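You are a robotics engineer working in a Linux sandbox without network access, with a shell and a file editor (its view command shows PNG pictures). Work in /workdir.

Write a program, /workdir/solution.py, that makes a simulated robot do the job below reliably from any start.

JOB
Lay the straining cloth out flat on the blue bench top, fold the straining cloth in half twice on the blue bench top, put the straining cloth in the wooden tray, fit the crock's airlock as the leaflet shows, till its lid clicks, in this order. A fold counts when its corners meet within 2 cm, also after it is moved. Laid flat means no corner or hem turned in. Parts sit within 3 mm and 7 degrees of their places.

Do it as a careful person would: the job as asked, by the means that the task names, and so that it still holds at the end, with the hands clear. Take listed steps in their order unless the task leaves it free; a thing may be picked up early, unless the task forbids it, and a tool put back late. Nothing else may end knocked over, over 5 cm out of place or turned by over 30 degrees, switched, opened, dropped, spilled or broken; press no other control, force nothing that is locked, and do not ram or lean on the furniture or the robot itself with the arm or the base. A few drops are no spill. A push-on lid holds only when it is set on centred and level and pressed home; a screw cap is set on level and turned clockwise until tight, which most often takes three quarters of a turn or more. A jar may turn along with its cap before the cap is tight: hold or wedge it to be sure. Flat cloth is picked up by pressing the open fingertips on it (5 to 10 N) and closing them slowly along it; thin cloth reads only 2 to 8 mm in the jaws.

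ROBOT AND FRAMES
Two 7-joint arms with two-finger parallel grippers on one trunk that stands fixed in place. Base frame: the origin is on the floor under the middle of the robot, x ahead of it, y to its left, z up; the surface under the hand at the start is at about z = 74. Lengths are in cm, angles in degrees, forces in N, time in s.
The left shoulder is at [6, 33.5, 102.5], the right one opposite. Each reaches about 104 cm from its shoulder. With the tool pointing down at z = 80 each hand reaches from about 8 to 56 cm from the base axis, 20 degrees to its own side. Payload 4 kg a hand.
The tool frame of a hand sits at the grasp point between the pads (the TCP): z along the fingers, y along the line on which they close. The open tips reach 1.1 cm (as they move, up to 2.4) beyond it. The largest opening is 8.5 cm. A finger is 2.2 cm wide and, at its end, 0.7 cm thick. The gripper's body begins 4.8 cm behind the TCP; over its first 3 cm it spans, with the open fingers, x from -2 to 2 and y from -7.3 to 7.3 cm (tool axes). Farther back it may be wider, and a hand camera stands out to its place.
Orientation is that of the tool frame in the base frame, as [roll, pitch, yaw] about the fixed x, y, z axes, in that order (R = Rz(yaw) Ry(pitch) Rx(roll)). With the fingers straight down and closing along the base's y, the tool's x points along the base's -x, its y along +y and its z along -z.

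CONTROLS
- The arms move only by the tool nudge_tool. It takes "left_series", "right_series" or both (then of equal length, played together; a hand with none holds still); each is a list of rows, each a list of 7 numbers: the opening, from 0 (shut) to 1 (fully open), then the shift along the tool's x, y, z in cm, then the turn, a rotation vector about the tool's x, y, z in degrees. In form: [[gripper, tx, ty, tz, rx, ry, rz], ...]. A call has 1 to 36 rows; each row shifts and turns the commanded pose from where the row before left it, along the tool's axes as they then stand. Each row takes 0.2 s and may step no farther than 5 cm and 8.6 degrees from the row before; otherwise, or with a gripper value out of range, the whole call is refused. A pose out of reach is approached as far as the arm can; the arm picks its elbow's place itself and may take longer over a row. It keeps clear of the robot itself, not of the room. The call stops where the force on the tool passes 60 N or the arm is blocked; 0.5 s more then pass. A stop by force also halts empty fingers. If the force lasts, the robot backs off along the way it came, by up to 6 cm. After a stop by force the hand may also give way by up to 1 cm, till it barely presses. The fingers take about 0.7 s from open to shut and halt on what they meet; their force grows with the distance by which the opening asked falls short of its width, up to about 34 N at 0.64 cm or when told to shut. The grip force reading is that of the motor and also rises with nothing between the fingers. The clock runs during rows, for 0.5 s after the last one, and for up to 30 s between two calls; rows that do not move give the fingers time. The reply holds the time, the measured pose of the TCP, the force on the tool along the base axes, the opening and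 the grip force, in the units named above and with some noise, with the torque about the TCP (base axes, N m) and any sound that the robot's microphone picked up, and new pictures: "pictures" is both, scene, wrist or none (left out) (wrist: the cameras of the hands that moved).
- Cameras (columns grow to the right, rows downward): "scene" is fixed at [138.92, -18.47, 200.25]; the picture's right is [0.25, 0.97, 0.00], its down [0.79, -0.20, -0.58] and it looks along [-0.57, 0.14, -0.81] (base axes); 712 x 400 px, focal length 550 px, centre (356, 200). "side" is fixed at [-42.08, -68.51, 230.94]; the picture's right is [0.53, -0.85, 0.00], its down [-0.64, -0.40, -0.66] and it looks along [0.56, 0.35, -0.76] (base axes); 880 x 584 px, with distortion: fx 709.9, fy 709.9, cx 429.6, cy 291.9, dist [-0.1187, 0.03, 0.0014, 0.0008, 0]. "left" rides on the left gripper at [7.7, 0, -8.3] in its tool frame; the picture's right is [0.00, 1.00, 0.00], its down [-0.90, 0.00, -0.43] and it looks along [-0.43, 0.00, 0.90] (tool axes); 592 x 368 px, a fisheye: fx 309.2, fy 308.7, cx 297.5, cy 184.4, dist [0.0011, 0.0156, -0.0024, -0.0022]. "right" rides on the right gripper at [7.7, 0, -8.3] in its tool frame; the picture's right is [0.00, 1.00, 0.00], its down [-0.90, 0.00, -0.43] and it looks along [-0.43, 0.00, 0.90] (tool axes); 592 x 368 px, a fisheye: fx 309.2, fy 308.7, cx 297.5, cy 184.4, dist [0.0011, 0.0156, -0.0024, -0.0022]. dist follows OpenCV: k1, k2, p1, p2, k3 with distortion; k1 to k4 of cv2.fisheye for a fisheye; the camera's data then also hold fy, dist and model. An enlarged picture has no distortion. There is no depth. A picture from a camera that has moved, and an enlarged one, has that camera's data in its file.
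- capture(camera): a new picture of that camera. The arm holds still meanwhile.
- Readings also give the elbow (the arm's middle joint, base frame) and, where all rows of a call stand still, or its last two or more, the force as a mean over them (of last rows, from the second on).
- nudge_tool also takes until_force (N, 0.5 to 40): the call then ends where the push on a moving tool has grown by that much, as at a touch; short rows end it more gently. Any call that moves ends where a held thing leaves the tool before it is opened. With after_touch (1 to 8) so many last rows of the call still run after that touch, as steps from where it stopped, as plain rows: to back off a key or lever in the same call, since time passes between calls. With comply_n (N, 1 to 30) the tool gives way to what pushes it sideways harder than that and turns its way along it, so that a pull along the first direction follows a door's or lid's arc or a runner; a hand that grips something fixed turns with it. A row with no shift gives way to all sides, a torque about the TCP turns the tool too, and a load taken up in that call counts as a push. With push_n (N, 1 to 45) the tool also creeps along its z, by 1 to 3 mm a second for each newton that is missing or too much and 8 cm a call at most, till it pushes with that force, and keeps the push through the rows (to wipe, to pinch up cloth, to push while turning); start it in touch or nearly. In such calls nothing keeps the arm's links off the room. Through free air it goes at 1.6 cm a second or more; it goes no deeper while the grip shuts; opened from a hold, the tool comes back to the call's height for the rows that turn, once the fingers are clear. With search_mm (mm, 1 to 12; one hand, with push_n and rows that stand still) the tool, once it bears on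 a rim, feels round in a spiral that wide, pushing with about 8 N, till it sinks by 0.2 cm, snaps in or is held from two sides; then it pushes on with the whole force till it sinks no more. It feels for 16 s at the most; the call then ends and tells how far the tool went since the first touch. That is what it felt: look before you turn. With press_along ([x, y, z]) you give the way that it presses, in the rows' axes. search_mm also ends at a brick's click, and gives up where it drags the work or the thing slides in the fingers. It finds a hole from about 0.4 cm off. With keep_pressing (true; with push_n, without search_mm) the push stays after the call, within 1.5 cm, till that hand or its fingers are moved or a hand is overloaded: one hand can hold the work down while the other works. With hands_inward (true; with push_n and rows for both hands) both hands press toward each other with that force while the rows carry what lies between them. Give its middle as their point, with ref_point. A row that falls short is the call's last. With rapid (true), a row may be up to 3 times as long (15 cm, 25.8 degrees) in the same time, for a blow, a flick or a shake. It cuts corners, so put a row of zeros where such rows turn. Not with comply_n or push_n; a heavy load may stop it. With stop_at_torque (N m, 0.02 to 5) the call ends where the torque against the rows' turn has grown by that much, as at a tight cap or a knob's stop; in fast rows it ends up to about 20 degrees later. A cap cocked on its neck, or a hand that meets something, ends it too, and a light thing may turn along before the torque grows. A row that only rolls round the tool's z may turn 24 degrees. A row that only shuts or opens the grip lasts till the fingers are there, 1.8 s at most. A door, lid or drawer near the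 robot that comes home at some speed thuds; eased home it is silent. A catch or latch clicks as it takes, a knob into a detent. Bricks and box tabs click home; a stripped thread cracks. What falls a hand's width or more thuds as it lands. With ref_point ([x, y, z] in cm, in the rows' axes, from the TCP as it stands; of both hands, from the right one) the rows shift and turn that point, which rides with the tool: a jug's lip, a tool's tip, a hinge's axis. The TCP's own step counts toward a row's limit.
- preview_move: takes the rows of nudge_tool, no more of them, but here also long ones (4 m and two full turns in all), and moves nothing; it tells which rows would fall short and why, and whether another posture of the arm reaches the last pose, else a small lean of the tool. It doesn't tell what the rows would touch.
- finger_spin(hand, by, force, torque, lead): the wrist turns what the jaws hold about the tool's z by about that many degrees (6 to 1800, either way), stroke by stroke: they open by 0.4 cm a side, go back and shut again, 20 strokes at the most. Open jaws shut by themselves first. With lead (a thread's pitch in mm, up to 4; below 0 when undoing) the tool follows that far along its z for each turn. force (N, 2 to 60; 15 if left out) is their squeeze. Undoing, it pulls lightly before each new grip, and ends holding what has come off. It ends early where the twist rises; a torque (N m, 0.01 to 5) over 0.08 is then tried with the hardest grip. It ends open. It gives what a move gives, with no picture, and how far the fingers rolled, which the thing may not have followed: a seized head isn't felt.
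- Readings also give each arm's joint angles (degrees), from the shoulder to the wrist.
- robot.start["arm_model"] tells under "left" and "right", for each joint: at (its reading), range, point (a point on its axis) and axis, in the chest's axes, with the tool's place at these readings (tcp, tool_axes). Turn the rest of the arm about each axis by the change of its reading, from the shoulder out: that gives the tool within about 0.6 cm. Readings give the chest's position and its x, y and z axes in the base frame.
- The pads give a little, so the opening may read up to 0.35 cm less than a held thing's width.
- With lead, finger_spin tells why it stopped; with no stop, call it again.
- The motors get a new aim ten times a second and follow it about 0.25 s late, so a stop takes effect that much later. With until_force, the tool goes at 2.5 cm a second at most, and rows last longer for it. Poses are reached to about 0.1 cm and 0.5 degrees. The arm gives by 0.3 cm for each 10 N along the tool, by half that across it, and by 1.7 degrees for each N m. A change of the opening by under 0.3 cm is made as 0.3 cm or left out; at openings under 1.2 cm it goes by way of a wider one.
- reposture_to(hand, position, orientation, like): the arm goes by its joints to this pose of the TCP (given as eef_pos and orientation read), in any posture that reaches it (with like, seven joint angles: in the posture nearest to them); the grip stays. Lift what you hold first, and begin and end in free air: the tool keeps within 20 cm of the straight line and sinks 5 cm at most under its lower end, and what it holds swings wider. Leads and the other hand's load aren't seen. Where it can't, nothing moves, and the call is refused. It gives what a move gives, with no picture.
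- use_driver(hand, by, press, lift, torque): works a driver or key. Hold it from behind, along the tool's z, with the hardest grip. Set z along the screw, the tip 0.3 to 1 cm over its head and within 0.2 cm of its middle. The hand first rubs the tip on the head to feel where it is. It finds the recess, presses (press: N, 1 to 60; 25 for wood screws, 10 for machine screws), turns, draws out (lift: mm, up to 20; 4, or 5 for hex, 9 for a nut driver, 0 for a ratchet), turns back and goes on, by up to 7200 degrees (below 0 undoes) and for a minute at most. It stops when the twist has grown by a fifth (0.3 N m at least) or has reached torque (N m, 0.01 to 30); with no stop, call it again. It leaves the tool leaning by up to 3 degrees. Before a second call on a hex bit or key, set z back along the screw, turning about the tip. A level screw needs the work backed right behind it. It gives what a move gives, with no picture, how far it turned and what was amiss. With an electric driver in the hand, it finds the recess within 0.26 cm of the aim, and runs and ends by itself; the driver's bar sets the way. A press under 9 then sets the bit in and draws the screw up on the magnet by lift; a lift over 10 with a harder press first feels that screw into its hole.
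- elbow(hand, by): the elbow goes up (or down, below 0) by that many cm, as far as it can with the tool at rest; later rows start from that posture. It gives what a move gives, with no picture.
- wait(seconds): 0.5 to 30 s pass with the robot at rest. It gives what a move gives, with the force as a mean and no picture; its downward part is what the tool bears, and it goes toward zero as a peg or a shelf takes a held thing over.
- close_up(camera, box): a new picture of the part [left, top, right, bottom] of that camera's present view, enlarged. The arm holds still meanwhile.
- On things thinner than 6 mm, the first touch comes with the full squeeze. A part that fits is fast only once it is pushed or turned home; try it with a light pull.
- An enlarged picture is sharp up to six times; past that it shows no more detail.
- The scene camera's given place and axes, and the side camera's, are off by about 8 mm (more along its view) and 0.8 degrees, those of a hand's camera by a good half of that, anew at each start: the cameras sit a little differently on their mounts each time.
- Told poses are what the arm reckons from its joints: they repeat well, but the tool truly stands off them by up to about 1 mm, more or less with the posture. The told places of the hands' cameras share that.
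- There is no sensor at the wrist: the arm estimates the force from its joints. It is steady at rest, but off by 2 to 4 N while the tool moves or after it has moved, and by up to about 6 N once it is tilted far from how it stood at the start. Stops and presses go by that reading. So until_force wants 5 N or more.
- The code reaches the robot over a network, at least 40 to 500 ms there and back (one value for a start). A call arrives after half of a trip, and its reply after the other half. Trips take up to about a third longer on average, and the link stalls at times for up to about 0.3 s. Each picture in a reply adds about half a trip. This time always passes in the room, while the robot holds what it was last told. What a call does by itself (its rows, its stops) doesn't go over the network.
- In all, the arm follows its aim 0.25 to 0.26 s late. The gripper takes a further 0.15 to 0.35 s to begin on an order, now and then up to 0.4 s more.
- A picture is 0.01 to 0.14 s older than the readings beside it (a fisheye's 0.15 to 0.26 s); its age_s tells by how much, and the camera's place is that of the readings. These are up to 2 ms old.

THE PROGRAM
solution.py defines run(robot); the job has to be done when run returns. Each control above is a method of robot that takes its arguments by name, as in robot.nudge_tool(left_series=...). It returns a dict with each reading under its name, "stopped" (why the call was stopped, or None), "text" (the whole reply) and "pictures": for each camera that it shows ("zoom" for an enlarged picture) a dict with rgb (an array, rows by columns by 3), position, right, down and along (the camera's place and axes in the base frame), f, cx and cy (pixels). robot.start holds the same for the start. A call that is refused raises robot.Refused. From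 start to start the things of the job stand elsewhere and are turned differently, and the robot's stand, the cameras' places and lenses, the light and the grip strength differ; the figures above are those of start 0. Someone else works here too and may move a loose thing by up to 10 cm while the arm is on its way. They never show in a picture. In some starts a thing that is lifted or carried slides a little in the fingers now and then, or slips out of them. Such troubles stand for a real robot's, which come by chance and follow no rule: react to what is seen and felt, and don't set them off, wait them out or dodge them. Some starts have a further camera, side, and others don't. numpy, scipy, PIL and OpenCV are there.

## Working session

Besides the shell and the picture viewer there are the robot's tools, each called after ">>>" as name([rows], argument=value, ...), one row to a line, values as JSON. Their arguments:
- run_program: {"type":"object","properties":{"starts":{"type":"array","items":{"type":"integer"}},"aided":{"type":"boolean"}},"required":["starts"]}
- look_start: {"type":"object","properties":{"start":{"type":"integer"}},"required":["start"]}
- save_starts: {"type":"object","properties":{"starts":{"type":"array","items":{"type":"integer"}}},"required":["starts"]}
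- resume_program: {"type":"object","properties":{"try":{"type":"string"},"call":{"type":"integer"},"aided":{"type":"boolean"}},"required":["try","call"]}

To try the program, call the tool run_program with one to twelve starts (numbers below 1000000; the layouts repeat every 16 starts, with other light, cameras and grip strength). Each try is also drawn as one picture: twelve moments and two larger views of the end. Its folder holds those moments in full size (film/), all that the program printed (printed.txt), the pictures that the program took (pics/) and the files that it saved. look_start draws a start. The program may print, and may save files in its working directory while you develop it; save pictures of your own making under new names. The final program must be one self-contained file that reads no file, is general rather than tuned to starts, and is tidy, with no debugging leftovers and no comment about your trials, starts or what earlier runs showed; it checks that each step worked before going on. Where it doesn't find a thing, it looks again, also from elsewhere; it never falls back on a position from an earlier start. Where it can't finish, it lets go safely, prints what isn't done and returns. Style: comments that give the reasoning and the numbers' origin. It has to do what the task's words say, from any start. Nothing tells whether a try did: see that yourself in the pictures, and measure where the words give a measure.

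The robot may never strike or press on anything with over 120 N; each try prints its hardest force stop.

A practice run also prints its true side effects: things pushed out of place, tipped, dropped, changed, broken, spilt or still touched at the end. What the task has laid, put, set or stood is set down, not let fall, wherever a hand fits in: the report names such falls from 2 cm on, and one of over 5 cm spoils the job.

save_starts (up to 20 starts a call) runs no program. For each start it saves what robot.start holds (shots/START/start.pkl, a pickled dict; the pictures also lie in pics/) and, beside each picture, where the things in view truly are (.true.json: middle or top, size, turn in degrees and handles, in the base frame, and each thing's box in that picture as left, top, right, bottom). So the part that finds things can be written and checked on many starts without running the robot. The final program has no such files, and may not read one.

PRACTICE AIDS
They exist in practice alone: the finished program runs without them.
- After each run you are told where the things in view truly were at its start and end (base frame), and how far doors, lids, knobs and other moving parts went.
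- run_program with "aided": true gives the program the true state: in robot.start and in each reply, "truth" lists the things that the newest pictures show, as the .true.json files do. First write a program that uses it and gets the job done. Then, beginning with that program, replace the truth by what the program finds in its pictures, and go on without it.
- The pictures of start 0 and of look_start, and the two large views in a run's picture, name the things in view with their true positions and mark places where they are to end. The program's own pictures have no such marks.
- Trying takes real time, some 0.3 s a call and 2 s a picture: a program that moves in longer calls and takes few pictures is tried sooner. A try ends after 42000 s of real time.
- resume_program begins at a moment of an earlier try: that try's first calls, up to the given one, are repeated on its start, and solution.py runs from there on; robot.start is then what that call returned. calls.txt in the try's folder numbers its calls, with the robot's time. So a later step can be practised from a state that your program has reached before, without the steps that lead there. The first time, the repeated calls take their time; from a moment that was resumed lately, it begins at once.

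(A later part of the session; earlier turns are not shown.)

>>> run_program(starts=[2,7,12,9,14,5,4,51,1,6,15,8], aided=true)

```text
start 2: the program ran to its end; ended at 731 s after 383 calls; force stops 0; side effects: none; picture: runs/022_start2/film.png
truly, at the start (base frame, cm): straining cloth middle [54.4, -10.2, 76.0], its own corners [[45.7, -6.3, 74.1], [44.2, -15.3, 77.3], [58.0, -20.3, 74.1], [63.6, 2.7, 74.1]], 29% lying open; blue bench top top [72.0, -4.9, 74.0], turned -90.0 degrees; wooden tray top [60.4, -44.0, 74.4], turned -63.0 degrees; cider crock middle [74.3, 15.8, 81.6], turned 157.0 degrees; green neck ring middle [55.9, 20.1, 74.5], turned 99.0 degrees; rubber bung middle [60.6, 29.5, 75.4], turned -63.0 degrees; airlock cup middle [50.2, 14.8, 75.7], turned 83.0 degrees; yellow float middle [64.0, 35.2, 76.0], turned 131.0 degrees; red airlock lid middle [62.7, 42.4, 75.1], turned -14.0 degrees; drilled block middle [45.5, 36.1, 75.5], turned -90.0 degrees
truly, at the end (base frame, cm): straining cloth middle [62.7, -43.2, 75.0], its own corners [[65.4, -32.7, 74.8], [66.0, -32.2, 74.8], [65.7, -32.1, 74.9], [66.0, -32.3, 74.5]], 25% lying open; blue bench top top [72.0, -4.9, 74.0], turned -90.0 degrees; wooden tray top [60.5, -44.6, 74.4], turned -63.0 degrees; cider crock middle [74.3, 15.8, 81.6], turned 157.0 degrees; green neck ring middle [74.4, 15.7, 87.3], turned 55.0 degrees; rubber bung middle [74.4, 15.8, 89.0], turned -62.0 degrees; airlock cup middle [74.4, 15.7, 91.7], turned 74.0 degrees; yellow float middle [74.3, 15.7, 93.6], turned 145.0 degrees; red airlock lid middle [74.4, 15.7, 95.1], turned -9.0 degrees; drilled block middle [45.5, 36.1, 75.5], turned -90.0 degrees; wooden tray middle [60.5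, -44.6, 75.7], turned -63.0 degrees

start 7: the program ran to its end; ended at 739 s after 367 calls; force stops 0; side effects: none; picture: runs/022_start7/film.png
truly, at the start (base frame, cm): straining cloth middle [58.1, 9.5, 76.1], its own corners [[50.3, 13.6, 74.1], [47.1, 5.1, 75.0], [62.4, -2.1, 74.1], [58.1, 13.5, 77.2]], 24% lying open; blue bench top top [77.0, 5.1, 74.0], turned -90.0 degrees; wooden tray top [70.4, -31.6, 74.4], turned -63.0 degrees; cider crock middle [70.5, 38.8, 81.6], turned -137.0 degrees; green neck ring middle [56.1, 38.1, 74.5], turned 173.0 degrees; rubber bung middle [54.9, 57.5, 75.4], turned 16.0 degrees; airlock cup middle [55.3, 25.8, 75.7], turned -164.0 degrees; yellow float middle [57.1, 21.6, 76.0], turned 119.0 degrees; red airlock lid middle [67.2, 55.2, 75.1], turned -23.0 degrees; drilled block middle [50.5, 46.1, 75.5], turned -90.0 degrees
truly, at the end (base frame, cm): straining cloth middle [71.7, -30.1, 74.9], its own corners [[76.2, -19.4, 74.5], [75.8, -19.8, 75.3], [75.4, -19.6, 75.0], [75.1, -19.3, 74.9]], 25% lying open; blue bench top top [77.0, 5.1, 74.0], turned -90.0 degrees; wooden tray top [70.6, -31.6, 74.4], turned -63.0 degrees; cider crock middle [70.5, 38.8, 81.6], turned -137.0 degrees; green neck ring middle [70.5, 38.8, 87.3], turned -156.0 degrees; rubber bung middle [70.6, 38.8, 89.0], turned 16.0 degrees; airlock cup middle [70.5, 38.8, 91.7], turned 29.0 degrees; yellow float middle [70.5, 38.8, 93.6], turned 121.0 degrees; red airlock lid middle [70.5, 38.8, 95.1], turned -30.0 degrees; drilled block middle [50.5, 46.1, 75.5], turned -90.0 degrees; wooden tray middle [70.6, -31.6, 75.7], turned -63.0 degrees

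start 12: the program ran to its end; ended at 768 s after 399 calls; force stops 0; side effects: none; picture: runs/022_start12/film.png
truly, at the start (base frame, cm): straining cloth middle [65.4, -8.4, 76.0], its own corners [[58.0, -1.4, 74.1], [53.0, -10.4, 75.5], [65.7, -21.6, 74.1], [77.4, -1.4, 74.1]], 29% lying open; blue bench top top [77.0, -9.9, 74.0], turned -90.0 degrees; wooden tray top [73.8, -43.1, 74.4], turned -89.0 degrees; cider crock middle [72.3, 18.3, 81.6], turned -85.0 degrees; green neck ring middle [58.4, 27.7, 74.5], turned -6.0 degrees; rubber bung middle [59.2, 17.2, 75.4], turned 114.0 degrees; airlock cup middle [71.9, 37.9, 77.5], turned 16.0 degrees; yellow float middle [47.8, 37.1, 76.0], turned 102.0 degrees; red airlock lid middle [60.5, 44.2, 75.1], turned 139.0 degrees; drilled block middle [50.5, 31.1, 75.5], turned -90.0 degrees
truly, at the end (base frame, cm): straining cloth middle [75.4, -43.1, 75.0], its own corners [[82.3, -34.2, 74.6], [83.4, -34.8, 74.5], [82.6, -34.2, 74.9], [84.2, -36.0, 74.6]], 24% lying open; blue bench top top [77.0, -9.9, 74.0], turned -90.0 degrees; wooden tray top [73.7, -43.2, 74.4], turned -89.0 degrees; cider crock middle [72.3, 18.3, 81.6], turned -85.0 degrees; green neck ring middle [72.2, 18.3, 87.3], turned -6.0 degrees; rubber bung middle [72.3, 18.3, 89.0], turned 145.0 degrees; airlock cup middle [72.4, 18.3, 91.7], turned 15.0 degrees; yellow float middle [72.4, 18.2, 93.6], turned 163.0 degrees; red airlock lid middle [72.4, 18.3, 95.1], turned 138.0 degrees; drilled block middle [50.5, 31.1, 75.5], turned -90.0 degrees; wooden tray middle [73.7, -43.2, 75.7], turned -89.0 degrees

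start 9: the program ran to its end; ended at 695 s after 340 calls; force stops 0; side effects: none; picture: runs/022_start9/film.png
truly, at the start (base frame, cm): straining cloth middle [62.7, -8.9, 75.9], its own corners [[54.6, -5.9, 74.1], [53.5, -15.1, 75.2], [69.6, -15.1, 74.1], [62.3, -5.8, 77.5]], 25% lying open; blue bench top top [72.0, -9.9, 74.0], turned -90.0 degrees; wooden tray top [64.2, -51.4, 74.4], turned -71.0 degrees; cider crock middle [73.4, 18.1, 81.6], turned 141.0 degrees; green neck ring middle [61.3, 39.7, 74.5], turned -101.0 degrees; rubber bung middle [56.4, 29.4, 75.4], turned -124.0 degrees; airlock cup middle [72.1, 35.0, 77.5], turned -158.0 degrees; yellow float middle [40.8, 22.2, 76.0], turned 87.0 degrees; red airlock lid middle [60.4, 19.6, 75.1], turned -32.0 degrees; drilled block middle [45.5, 31.1, 75.5], turned -90.0 degrees
truly, at the end (base frame, cm): straining cloth middle [64.8, -51.9, 74.8], its own corners [[71.6, -41.2, 74.5], [71.4, -41.3, 74.9], [71.3, -41.2, 74.8], [71.6, -41.5, 74.7]], 26% lying open; blue bench top top [72.0, -9.9, 74.0], turned -90.0 degrees; wooden tray top [64.7, -51.8, 74.4], turned -70.0 degrees; cider crock middle [73.4, 18.1, 81.6], turned 141.0 degrees; green neck ring middle [73.4, 18.2, 87.3], turned -100.0 degrees; rubber bung middle [73.5, 18.1, 89.0], turned -123.0 degrees; airlock cup middle [73.4, 18.1, 91.7], turned -156.0 degrees; yellow float middle [73.4, 18.0, 93.6], turned 52.0 degrees; red airlock lid middle [73.4, 18.1, 95.1], turned -60.0 degrees; drilled block middle [45.5, 31.1, 75.5], turned -90.0 degrees; wooden tray middle [64.7, -51.8, 75.7], turned -70.0 degrees

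start 14: the program ran to its end; ended at 760 s after 412 calls; force stops 0; side effects: none; picture: runs/022_start14/film.png
truly, at the start (base frame, cm): straining cloth middle [58.0, -6.4, 76.0], its own corners [[55.2, 2.0, 74.1], [47.2, -4.5, 74.3], [55.0, -16.2, 74.1], [63.0, -7.8, 80.3]], 24% lying open; blue bench top top [77.0, -4.9, 74.0], turned -90.0 degrees; wooden tray top [70.7, -47.9, 74.4], turned -100.0 degrees; cider crock middle [68.7, 12.4, 81.6], turned 54.0 degrees; green neck ring middle [67.8, 36.2, 74.5], turned -94.0 degrees; rubber bung middle [49.8, 49.2, 75.4], turned -130.0 degrees; airlock cup middle [50.2, 23.8, 77.5], turned -27.0 degrees; yellow float middle [68.2, 42.7, 76.0], turned 22.0 degrees; red airlock lid middle [62.8, 27.1, 75.1], turned 17.0 degrees; drilled block middle [50.5, 36.1, 75.5], turned -90.0 degrees
truly, at the end (base frame, cm): straining cloth middle [72.6, -48.7, 75.0], its own corners [[80.6, -40.9, 75.1], [81.2, -41.4, 75.0], [81.3, -41.3, 75.2], [82.2, -42.5, 74.5]], 24% lying open; blue bench top top [77.0, -4.9, 74.0], turned -90.0 degrees; wooden tray top [70.3, -48.5, 74.4], turned -101.0 degrees; cider crock middle [68.7, 12.4, 81.6], turned 54.0 degrees; green neck ring middle [68.8, 12.5, 87.3], turned -124.0 degrees; rubber bung middle [68.8, 12.4, 89.0], turned -128.0 degrees; airlock cup middle [68.8, 12.4, 91.7], turned -25.0 degrees; yellow float middle [68.9, 12.4, 93.6], turned 25.0 degrees; red airlock lid middle [68.8, 12.4, 95.1], turned 22.0 degrees; drilled block middle [50.5, 36.1, 75.5], turned -90.0 degrees; wooden tray middle [70.3, -48.5, 75.7], turned -101.0 degrees

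start 5: the program ran to its end; ended at 776 s after 378 calls; force stops 0; side effects: none; picture: runs/022_start5/film.png
truly, at the start (base frame, cm): straining cloth middle [53.7, -0.9, 75.8], its own corners [[45.0, 3.2, 74.1], [43.0, -6.2, 76.1], [56.5, -12.4, 74.1], [65.0, 12.4, 74.1]], 32% lying open; blue bench top top [72.0, 0.1, 74.0], turned -90.0 degrees; wooden tray top [58.2, -33.1, 74.4], turned -102.0 degrees; cider crock middle [69.8, 44.1, 81.6], turned 91.0 degrees; green neck ring middle [49.8, 29.3, 74.5], turned 175.0 degrees; rubber bung middle [58.3, 52.4, 75.4], turned 16.0 degrees; airlock cup middle [66.3, 14.4, 77.5], turned 80.0 degrees; yellow float middle [69.4, 24.7, 76.0], turned 40.0 degrees; red airlock lid middle [52.3, 22.2, 75.1], turned -99.0 degrees; drilled block middle [45.5, 41.1, 75.5], turned -90.0 degrees; wooden tray middle [58.2, -33.1, 75.7], turned -102.0 degrees
truly, at the end (base frame, cm): straining cloth middle [58.7, -32.7, 74.7], its own corners [[68.3, -24.5, 74.7], [68.7, -24.6, 74.5], [67.6, -24.9, 75.4], [67.6, -24.5, 74.8]], 27% lying open; blue bench top top [72.0, 0.1, 74.0], turned -90.0 degrees; wooden tray top [58.3, -33.2, 74.4], turned -101.0 degrees; cider crock middle [69.9, 44.1, 81.6], turned 91.0 degrees; green neck ring middle [69.9, 44.1, 87.3], turned -140.0 degrees; rubber bung middle [69.8, 44.1, 89.0], turned 19.0 degrees; airlock cup middle [69.9, 44.2, 91.7], turned 83.0 degrees; yellow float middle [69.9, 44.2, 93.6], turned 42.0 degrees; red airlock lid middle [69.9, 44.2, 95.1], turned -90.0 degrees; drilled block middle [45.5, 41.1, 75.5], turned -90.0 degrees; wooden tray middle [58.3, -33.2, 75.7], turned -101.0 degrees; airlock leaflet middle [90.2, 30.7,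 87.3], turned -96.0 degrees

start 4: the program ran to its end; ended at 641 s after 344 calls; force stops 0; side effects: none; picture: runs/022_start4/film.png
truly, at the start (base frame, cm): straining cloth middle [55.4, 0.8, 75.9], its own corners [[48.2, 7.1, 74.1], [43.9, -2.7, 75.1], [55.7, -9.5, 74.1], [66.9, 6.8, 74.1]], 29% lying open; blue bench top top [72.0, 0.1, 74.0], turned -90.0 degrees; wooden tray top [57.8, -32.9, 74.4], turned -94.0 degrees; cider crock middle [73.3, 20.7, 81.6], turned 149.0 degrees; green neck ring middle [50.2, 16.3, 74.5], turned -139.0 degrees; rubber bung middle [69.1, 45.4, 75.4], turned -175.0 degrees; airlock cup middle [59.9, 31.8, 77.5], turned -69.0 degrees; yellow float middle [58.6, 25.2, 76.0], turned -151.0 degrees; red airlock lid middle [56.1, 43.5, 75.1], turned -17.0 degrees; drilled block middle [45.5, 41.1, 75.5], turned -90.0 degrees; wooden tray middle [57.8, -32.9, 75.7], turned -94.0 degrees
truly, at the end (base frame, cm): straining cloth middle [57.8, -32.8, 74.7], its own corners [[68.0, -24.9, 74.5], [66.8, -24.8, 75.0], [66.8, -25.2, 74.9], [67.7, -24.8, 74.6]], 26% lying open; blue bench top top [72.0, 0.1, 74.0], turned -90.0 degrees; wooden tray top [58.0, -33.5, 74.4], turned -93.0 degrees; cider crock middle [73.3, 20.7, 81.6], turned 149.0 degrees; green neck ring middle [73.3, 20.7, 87.3], turned -139.0 degrees; rubber bung middle [73.3, 20.7, 89.0], turned -176.0 degrees; airlock cup middle [73.4, 20.7, 91.7], turned -70.0 degrees; yellow float middle [73.4, 20.7, 93.6], turned -149.0 degrees; red airlock lid middle [73.4, 20.7, 95.1], turned -21.0 degrees; drilled block middle [45.5, 41.1, 75.5], turned -90.0 degrees; wooden tray middle [58.0, -33.5, 75.7], turned -93.0 degrees

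start 51: the program ran to its end; ended at 730 s after 411 calls; force stops 0; side effects: none; picture: runs/022_start51/film.png
truly, at the start (base frame, cm): straining cloth middle [57.8, -1.9, 76.2], its own corners [[50.2, 4.1, 74.1], [47.2, -5.3, 76.2], [59.1, -11.5, 74.1], [57.9, 4.8, 76.3]], 23% lying open; blue bench top top [72.0, -4.9, 74.0], turned -90.0 degrees; wooden tray top [62.3, -39.1, 74.4], turned -114.0 degrees; cider crock middle [71.4, 21.3, 81.6], turned -75.0 degrees; green neck ring middle [47.1, 11.1, 74.5], turned 108.0 degrees; rubber bung middle [60.1, 36.0, 75.4], turned -54.0 degrees; airlock cup middle [64.5, 46.6, 77.5], turned 21.0 degrees; yellow float middle [51.4, 26.3, 76.0], turned -74.0 degrees; red airlock lid middle [53.3, 46.1, 75.1], turned -59.0 degrees; drilled block middle [45.5, 36.1, 75.5], turned -90.0 degrees
truly, at the end (base frame, cm): straining cloth middle [64.5, -39.7, 75.0], its own corners [[74.9, -35.2, 74.5], [75.0, -34.8, 75.8], [74.8, -34.4, 75.1], [74.5, -34.7, 74.7]], 25% lying open; blue bench top top [72.0, -4.9, 74.0], turned -90.0 degrees; wooden tray top [62.3, -39.4, 74.4], turned -114.0 degrees; cider crock middle [71.4, 21.3, 81.6], turned -75.0 degrees; green neck ring middle [71.5, 21.3, 87.3], turned 108.0 degrees; rubber bung middle [71.4, 21.3, 89.0], turned -54.0 degrees; airlock cup middle [71.4, 21.3, 91.7], turned 20.0 degrees; yellow float middle [71.5, 21.2, 93.6], turned -77.0 degrees; red airlock lid middle [71.4, 21.3, 95.1], turned -60.0 degrees; drilled block middle [45.5, 36.1, 75.5], turned -90.0 degrees; wooden tray middle [62.3, -39.4, 75.7], turned -114.0 degrees

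start 1: the program ran to its end; ended at 657 s after 352 calls; force stops 0; side effects: none; picture: runs/022_start1/film.png
truly, at the start (base frame, cm): straining cloth middle [52.8, -3.6, 75.9], its own corners [[45.9, 2.5, 74.1], [41.3, -6.2, 75.3], [51.2, -14.3, 74.3], [64.1, 1.9, 74.1]], 31% lying open; blue bench top top [67.0, 0.1, 74.0], turned -90.0 degrees; wooden tray top [57.0, -36.4, 74.4], turned -85.0 degrees; cider crock middle [70.9, 22.9, 81.6], turned -161.0 degrees; green neck ring middle [51.2, 27.7, 74.5], turned -45.0 degrees; rubber bung middle [59.1, 35.7, 75.4], turned -117.0 degrees; airlock cup middle [47.7, 14.1, 77.5], turned 168.0 degrees; yellow float middle [46.6, 36.5, 76.0], turned 124.0 degrees; red airlock lid middle [62.7, 49.5, 75.1], turned 82.0 degrees; drilled block middle [40.5, 41.1, 75.5], turned -90.0 degrees
truly, at the end (base frame, cm): straining cloth middle [57.5, -37.4, 74.8], its own corners [[65.2, -27.7, 74.5], [65.6, -27.9, 75.0], [65.6, -27.9, 74.7], [65.6, -27.9, 74.6]], 26% lying open; blue bench top top [67.0, 0.1, 74.0], turned -90.0 degrees; wooden tray top [57.1, -37.3, 74.4], turned -86.0 degrees; cider crock middle [70.9, 22.9, 81.6], turned -161.0 degrees; green neck ring middle [71.0, 22.9, 87.3], turned -74.0 degrees; rubber bung middle [70.9, 22.9, 89.0], turned -118.0 degrees; airlock cup middle [70.9, 22.9, 91.7], turned 172.0 degrees; yellow float middle [71.0, 22.9, 93.6], turned 158.0 degrees; red airlock lid middle [70.9, 22.9, 95.1], turned 90.0 degrees; wooden tray middle [57.1, -37.3, 75.7], turned -86.0 degrees; drilled block middle [40.5, 41.1, 75.5], turned -90.0 degrees

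start 6: the program ran to its end; ended at 730 s after 401 calls; force stops 0; side effects: none; picture: runs/022_start6/film.png
truly, at the start (base frame, cm): straining cloth middle [53.9, -1.6, 76.0], its own corners [[45.5, 1.9, 74.1], [44.0, -8.4, 75.9], [57.1, -10.2, 74.2], [64.2, 11.7, 74.1]], 28% lying open; blue bench top top [67.0, 0.1, 74.0], turned -90.0 degrees; wooden tray top [58.8, -30.5, 74.4], turned -84.0 degrees; cider crock middle [63.5, 31.7, 81.6], turned -44.0 degrees; green neck ring middle [36.4, 32.9, 74.5], turned -104.0 degrees; rubber bung middle [34.9, 20.5, 75.4], turned 149.0 degrees; airlock cup middle [44.6, 32.6, 77.5], turned 96.0 degrees; yellow float middle [37.0, 25.7, 76.0], turned -63.0 degrees; red airlock lid middle [47.3, 14.7, 75.1], turned 80.0 degrees; wooden tray middle [58.8, -30.5, 75.7], turned -84.0 degrees; drilled block middle [40.5, 41.1, 75.5], turned -90.0 degrees
truly, at the end (base frame, cm): straining cloth middle [60.5, -30.5, 75.1], its own corners [[67.5, -20.9, 74.6], [67.7, -21.7, 74.8], [67.5, -21.4, 75.0], [67.5, -21.1, 74.5]], 24% lying open; blue bench top top [67.0, 0.1, 74.0], turned -90.0 degrees; wooden tray top [59.1, -30.6, 74.4], turned -84.0 degrees; cider crock middle [63.5, 31.7, 81.6], turned -44.0 degrees; green neck ring middle [63.5, 31.7, 87.3], turned -134.0 degrees; rubber bung middle [63.5, 31.6, 89.0], turned 90.0 degrees; airlock cup middle [63.5, 31.6, 91.7], turned 147.0 degrees; yellow float middle [63.5, 31.5, 93.6], turned -120.0 degrees; red airlock lid middle [63.5, 31.6, 95.1], turned 90.0 degrees; wooden tray middle [59.1, -30.6, 75.7], turned -84.0 degrees; drilled block middle [40.5, 41.1, 75.5], turned -90.0 degrees; airlock leaflet middle [88.2, 38.5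, 87.3], turned -85.0 degrees

start 15: the program ran to its end; ended at 893 s after 437 calls; force stops 0; side effects: none; picture: runs/022_start15/film.png
truly, at the start (base frame, cm): straining cloth middle [59.5, -7.4, 75.8], its own corners [[51.7, -1.5, 74.1], [48.5, -12.0, 76.1], [63.0, -19.4, 74.1], [71.8, 3.8, 74.1]], 31% lying open; wooden tray top [63.3, -39.1, 74.4], turned -110.0 degrees; cider crock middle [64.2, 12.6, 81.6], turned 69.0 degrees; green neck ring middle [48.0, 25.6, 74.5], turned 70.0 degrees; rubber bung middle [53.7, 34.9, 75.4], turned -172.0 degrees; airlock cup middle [48.0, 14.8, 77.5], turned 165.0 degrees; yellow float middle [50.6, 9.8, 76.0], turned -43.0 degrees; red airlock lid middle [63.3, 31.0, 75.1], turned 84.0 degrees; wooden tray middle [63.3, -39.1, 75.7], turned -110.0 degrees; drilled block middle [45.5, 36.1, 75.5], turned -90.0 degrees
truly, at the end (base frame, cm): straining cloth middle [70.8, -14.6, 75.0], its own corners [[79.5, 0.0, 74.6], [56.7, -16.9, 74.1], [55.5, -19.4, 74.5], [77.9, -0.2, 74.1]], 28% lying open; blue bench top top [72.0, -4.9, 74.0], turned -90.0 degrees; wooden tray top [63.8, -40.1, 74.4], turned -109.0 degrees; cider crock middle [63.2, 13.4, 81.6], turned 62.0 degrees; green neck ring middle [63.1, 13.3, 87.3], turned 26.0 degrees; rubber bung middle [63.2, 13.4, 89.0], turned -179.0 degrees; airlock cup middle [63.2, 13.4, 91.7], turned 172.0 degrees; yellow float middle [63.1, 13.2, 93.6], turned -39.0 degrees; red airlock lid middle [63.2, 13.4, 95.1], turned 90.0 degrees; drilled block middle [45.5, 36.1, 75.5], turned -90.0 degrees; wooden tray middle [63.8, -40.1, 75.7], turned -109.0 degrees

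start 8: the program ran to its end; ended at 681 s after 383 calls; force stops 0; side effects: none; picture: runs/022_start8/film.png
truly, at the start (base frame, cm): straining cloth middle [58.8, -7.7, 75.9], its own corners [[52.9, 0.0, 74.1], [48.4, -9.8, 74.9], [57.3, -18.0, 74.1], [75.3, -3.1, 74.1]], 28% lying open; blue bench top top [72.0, -9.9, 74.0], turned -90.0 degrees; wooden tray top [68.0, -46.7, 74.4], turned -108.0 degrees; cider crock middle [66.0, 16.4, 81.6], turned 154.0 degrees; green neck ring middle [51.3, 13.7, 74.5], turned 17.0 degrees; rubber bung middle [48.4, 3.2, 75.4], turned -113.0 degrees; airlock cup middle [56.6, 29.8, 77.5], turned 3.0 degrees; yellow float middle [60.9, 45.1, 76.0], turned 26.0 degrees; red airlock lid middle [72.8, 36.0, 75.1], turned 43.0 degrees; drilled block middle [45.5, 31.1, 75.5], turned -90.0 degrees
truly, at the end (base frame, cm): straining cloth middle [68.3, -47.2, 74.8], its own corners [[79.5, -41.6, 74.7], [79.7, -42.8, 74.8], [79.6, -42.9, 75.0], [80.1, -42.1, 74.7]], 26% lying open; blue bench top top [72.0, -9.9, 74.0], turned -90.0 degrees; wooden tray top [68.1, -47.1, 74.4], turned -108.0 degrees; cider crock middle [66.0, 16.4, 81.6], turned 154.0 degrees; green neck ring middle [66.0, 16.5, 87.3], turned 47.0 degrees; rubber bung middle [66.1, 16.4, 89.0], turned -116.0 degrees; airlock cup middle [66.1, 16.4, 91.7], turned 0.0 degrees; yellow float middle [66.1, 16.3, 93.6], turned 28.0 degrees; red airlock lid middle [66.1, 16.4, 95.1], turned 40.0 degrees; drilled block middle [45.5, 31.1, 75.5], turned -90.0 degrees; wooden tray middle [68.1, -47.1, 75.7], turned -108.0 degrees
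```

```bash
cd /workdir; cat t34.py; python3 t37.py 022 2 7 12 9 14 5 4 51 1 6 15 8
```

```text
# stages of the 4 corners, relative to their mean; order: as own_corners
import re,sys,ast,numpy as np
from scipy.spatial.distance import pdist
np.set_printoptions(precision=1,suppress=True,linewidth=250,sign=' ',floatmode='fixed')
def tr(l):
    m=re.search(r'TRUE (\[\[.*?\]\])',l); return np.array(ast.literal_eval(m.group(1))) if m else None
def f(C): return ' '.join('(%4.1f %4.1f %3.1f)'%tuple(c) for c in C)
run=sys.argv[1]
for s in sys.argv[2:]:
    L=open('runs/%s_start%s/log.txt'%(run,s)).read().split('\n'); print('==',s); w=''; top=None; prev=None
    for i,l in enumerate(L):
        if l.startswith('  #'): w=l
        if l.startswith('FAR left'): far=np.array(re.search(r'\[(.*?)\]',l).group(1).split(),float)
        if l.startswith('MISSES') and top is not None: print('      ',l)
        C=tr(l)
        if C is None: continue
        tag=l.split()[1] if l.startswith(('PEEK','WRIST')) else l.split()[0]
        d=np.sort(pdist(C))
        if tag=='faced' and 'face_pass' not in w and d[0]<4 and d[-1]>8 and l.startswith('PEEK'):
            o=np.argsort(C[:,0]); top=np.r_[o[2:][np.argsort(C[o[2:],2])],o[:2][np.argsort(C[o[:2],2])]]
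        if top is None: continue
        D=C[top]-(0,0,74)
        if d[-1]<8 and tag in('free','slid','faced','OBLIQUE','hung') and not l.startswith('WRIST'):
            m=D.mean(0)*(1,1,0)
            if tag=='free' and 'fold' in w: m=D[:2].mean(0)*(1,1,0); ex='far err %s'%(far-m[:2])
            else: ex=''
            print('%5s %-7s max %.1f'%(w.split()[0],tag,d[-1]),f(D-m),m[:2],ex)
  2 L [ 0.1 -0.5  0.2] R [ 0.0 -0.1  0.3] farerr [-0.1  0.0] [-0.3  0.3] 0.5 MISSES [0.65 0.97 0.33 0.87] [0.45 0.71]
  7 L [ 0.3 -0.1  0.1] R [ 0.0  0.3  0.2] farerr [ 0.4  0.1] [ 0.1  0.3] 0.4 MISSES [0.29 0.95 0.33 1.14] [0.36 0.07]
 12 L [-0.6  0.5  0.1] R [ 0.5 -0.9  0.3] farerr [-0.3  0.4] [ 0.0  0.2] 1.1 MISSES [0.44 1.26 0.58 1.37] [0.24 0.45]
  9 L [-0.3 -0.1  0.3] R [ 0.0  0.3  0.2] farerr [-0.3  0.4] [-0.0  0.2] 0.4 MISSES [0.55 1.45 0.39 0.92] [0.68 0.2 ]
 14 L [ 0.3 -0.1  0.7] R [-0.3 -0.2  0.6] farerr [ 0.6 -0.1] [ 0.0  0.2] 0.8 MISSES [0.28 0.86 0.06 0.94] [0.51 0.14]
  5 L [-0.3  0.0  1.0] R [-0.8  0.6  0.6] farerr [ 0.0  0.1] [-0.3  0.4] 1.2 MISSES [0.6  0.07 0.39 0.46] [0.51 0.46]
  4 L [-0.2 -0.1  0.2] R [ 0.3 -0.5  0.0] farerr [-0.1  0.1] [ 0.1  0.1] 0.6 MISSES [0.29 1.04 0.46 0.84] [0.28 0.22]
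 51 L [-0.2  0.0  0.6] R [-0.1 -0.1  0.2] farerr [-0.2  0.4] [ 0.1  0.2] 0.6 MISSES [0.46 0.98 0.14 0.32] [0.5  0.39]
  1 L [ 0.4 -0.6  0.1] R [ 0.0  0.2  0.3] farerr [ 0.3  0.3] [ 0.3  0.1] 0.7 MISSES [0.17 0.92 0.36 1.04] [0.06 0.28]
  6 L [ 0.3 -0.1  0.1] R [-0.1 -0.3  0.2] farerr [ 0.5 -0.0] [-0.3  0.2] 0.4 MISSES [0.54 0.75 0.23 1.14] [0.27 0.46]
 15 L [ 1.1 -0.1  0.1] R [ 1.7  0.1  0.0] farerr [-0.1  0.4] [-0.8  0.1] 1.7 MISSES [0.19 1.2  0.26 1.08] [1.19 2.31]
 15 L [ 0.8 -0.1  0.0] R [ 0.7 -0.2  0.2] farerr [-1.4  0.3] [ 0.0  0.1] 0.8 MISSES [0.28 1.11 0.46 0.06] [2.24 0.68]
  8 L [ 0.1 -0.2  0.2] R [-0.2 -0.3  0.2] farerr [ 0.6 -0.1] [-0.2 -0.6] 0.4 MISSES [0.41 0.64 0.18 0.74] [0.81 0.58]
[ 0.14 -0.12  0.28  0.13 -0.08  0.25  0.00  0.17 -0.10  0.14]
[ 0.45  0.25  0.29  0.57  0.38  0.17  0.53  0.18  0.27  0.24]
```

```bash
cd /workdir; for s in 2 7 12 9 14 5 4 51 1 6 15 8; do echo "== $s"; grep -E "^(Starting|Laying|The fing|CLOTH|Stopped|Done|CRASH|END|MISSES)|REFUSED" runs/022_start$s/log.txt | cut -c1-160; grep FRONT runs/022_start$s/log.txt | tail -1 | sed 's/.*\] *) *//' | cut -c1-200; done
```

```text
== 2
MISSES [0.65 0.97 0.33 0.87] [0.45 0.71]
MISSES [-0.33 -0.17] [0.35]
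CLOTH END 548.4 {'fit the bung', 'fit the cup', 'fit the ring', 'fit the float', 'fit the lid'} {'name': 'straining cloth', 'centre': [62.7, -43.2, 75.0], 'corn
Done.
END 731.3
) ['hem', 'faces']
== 7
MISSES [0.29 0.95 0.33 1.14] [0.36 0.07]
MISSES [0.26 1.01] [0.38]
CLOTH END 510.0 {'fit the bung', 'fit the ring', 'fit the cup', 'fit the lid', 'fit the float'} {'name': 'straining cloth', 'centre': [71.7, -30.1, 74.9], 'corn
Done.
END 738.7
) ['hem']
== 12
MISSES [0.44 1.26 0.58 1.37] [0.24 0.45]
MISSES [-0.32 -0.1 ] [0.33]
CLOTH END 621.4 {'fit the float', 'fit the ring', 'fit the lid', 'fit the cup', 'fit the bung'} {'name': 'straining cloth', 'centre': [75.4, -43.1, 75.0], 'corn
Done.
END 767.5
) ['hem', 'left', 'faces', 'right']
== 9
MISSES [0.55 1.45 0.39 0.92] [0.68 0.2 ]
MISSES [0.09 0.75] [0.28]
CLOTH END 530.6 {'fit the cup', 'fit the ring', 'fit the float', 'fit the lid', 'fit the bung'} {'name': 'straining cloth', 'centre': [64.8, -51.9, 74.8], 'corn
Done.
END 694.7
) ['hem']
== 14
MISSES [0.28 0.86 0.06 0.94] [0.51 0.14]
MISSES [0.01 0.12] [0.54]
CLOTH END 606.6 {'fit the bung', 'fit the lid', 'fit the float', 'fit the ring', 'fit the cup'} {'name': 'straining cloth', 'centre': [72.6, -48.7, 75.0], 'corn
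Done.
END 760.3
) ['hem', 'right', 'faces', 'left']
== 5
MISSES [0.6  0.07 0.39 0.46] [0.51 0.46]
MISSES [-0.04  0.48] [0.72]
CLOTH END 615.1 {'fit the lid', 'fit the ring', 'fit the float', 'fit the cup', 'fit the bung'} {'name': 'straining cloth', 'centre': [58.7, -32.7, 74.7], 'corn
Done.
END 775.4
) ['hem', 'faces', 'left']
== 4
MISSES [0.29 1.04 0.46 0.84] [0.28 0.22]
MISSES [0.5  0.31] [1.08]
CLOTH END 482.7 {'fit the ring', 'fit the bung', 'fit the lid', 'fit the float', 'fit the cup'} {'name': 'straining cloth', 'centre': [57.8, -32.8, 74.7], 'corn
Done.
END 640.6
) ['hem']
== 51
MISSES [0.46 0.98 0.14 0.32] [0.5  0.39]
MISSES [0.09 0.61] [0.46]
CLOTH END 598.2 {'fit the ring', 'fit the bung', 'fit the lid', 'fit the float', 'fit the cup'} {'name': 'straining cloth', 'centre': [64.5, -39.7, 75.0], 'corn
Done.
END 729.5
) ['hem', 'near', 'left', 'faces', 'right']
== 1
MISSES [0.17 0.92 0.36 1.04] [0.06 0.28]
MISSES [-0.    0.45] [0.33]
CLOTH END 512.0 {'fit the float', 'fit the ring', 'fit the bung', 'fit the lid', 'fit the cup'} {'name': 'straining cloth', 'centre': [57.5, -37.4, 74.8], 'corn
Done.
END 657.4
) ['hem', 'faces']
== 6
MISSES [0.54 0.75 0.23 1.14] [0.27 0.46]
MISSES [-0.33  0.44] [0.32]
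CLOTH END 582.8 {'fit the lid', 'fit the bung', 'fit the ring', 'fit the cup', 'fit the float'} {'name': 'straining cloth', 'centre': [60.5, -30.5, 75.1], 'corn
Done.
END 729.6
) ['hem', 'left', 'faces', 'right']
== 15
MISSES [0.19 1.2  0.26 1.08] [1.19 2.31]
Starting over with the cloth: the corners of the fold do not meet
MISSES [0.28 1.11 0.46 0.06] [2.24 0.68]
Starting over with the cloth: the corners of the fold do not meet
CLOTH FAILED Traceback (most recent call last):
CLOTH END 722.3 {'fit the cup', 'fit the bung', 'put it in the tray', 'fold it twice', 'fit the float', 'fit the ring', 'lay the cloth flat', 'fit the lid'} {'n
Done.
END 893.3
FRONT None ['far', 'far']
== 8
MISSES [0.41 0.64 0.18 0.74] [0.81 0.58]
MISSES [ 0.31 -0.36] [0.62]
CLOTH END 529.9 {'fit the cup', 'fit the ring', 'fit the bung', 'fit the float', 'fit the lid'} {'name': 'straining cloth', 'centre': [68.3, -47.2, 74.8], 'corn
Done.
END 681.1
) ['hem', 'faces']
```

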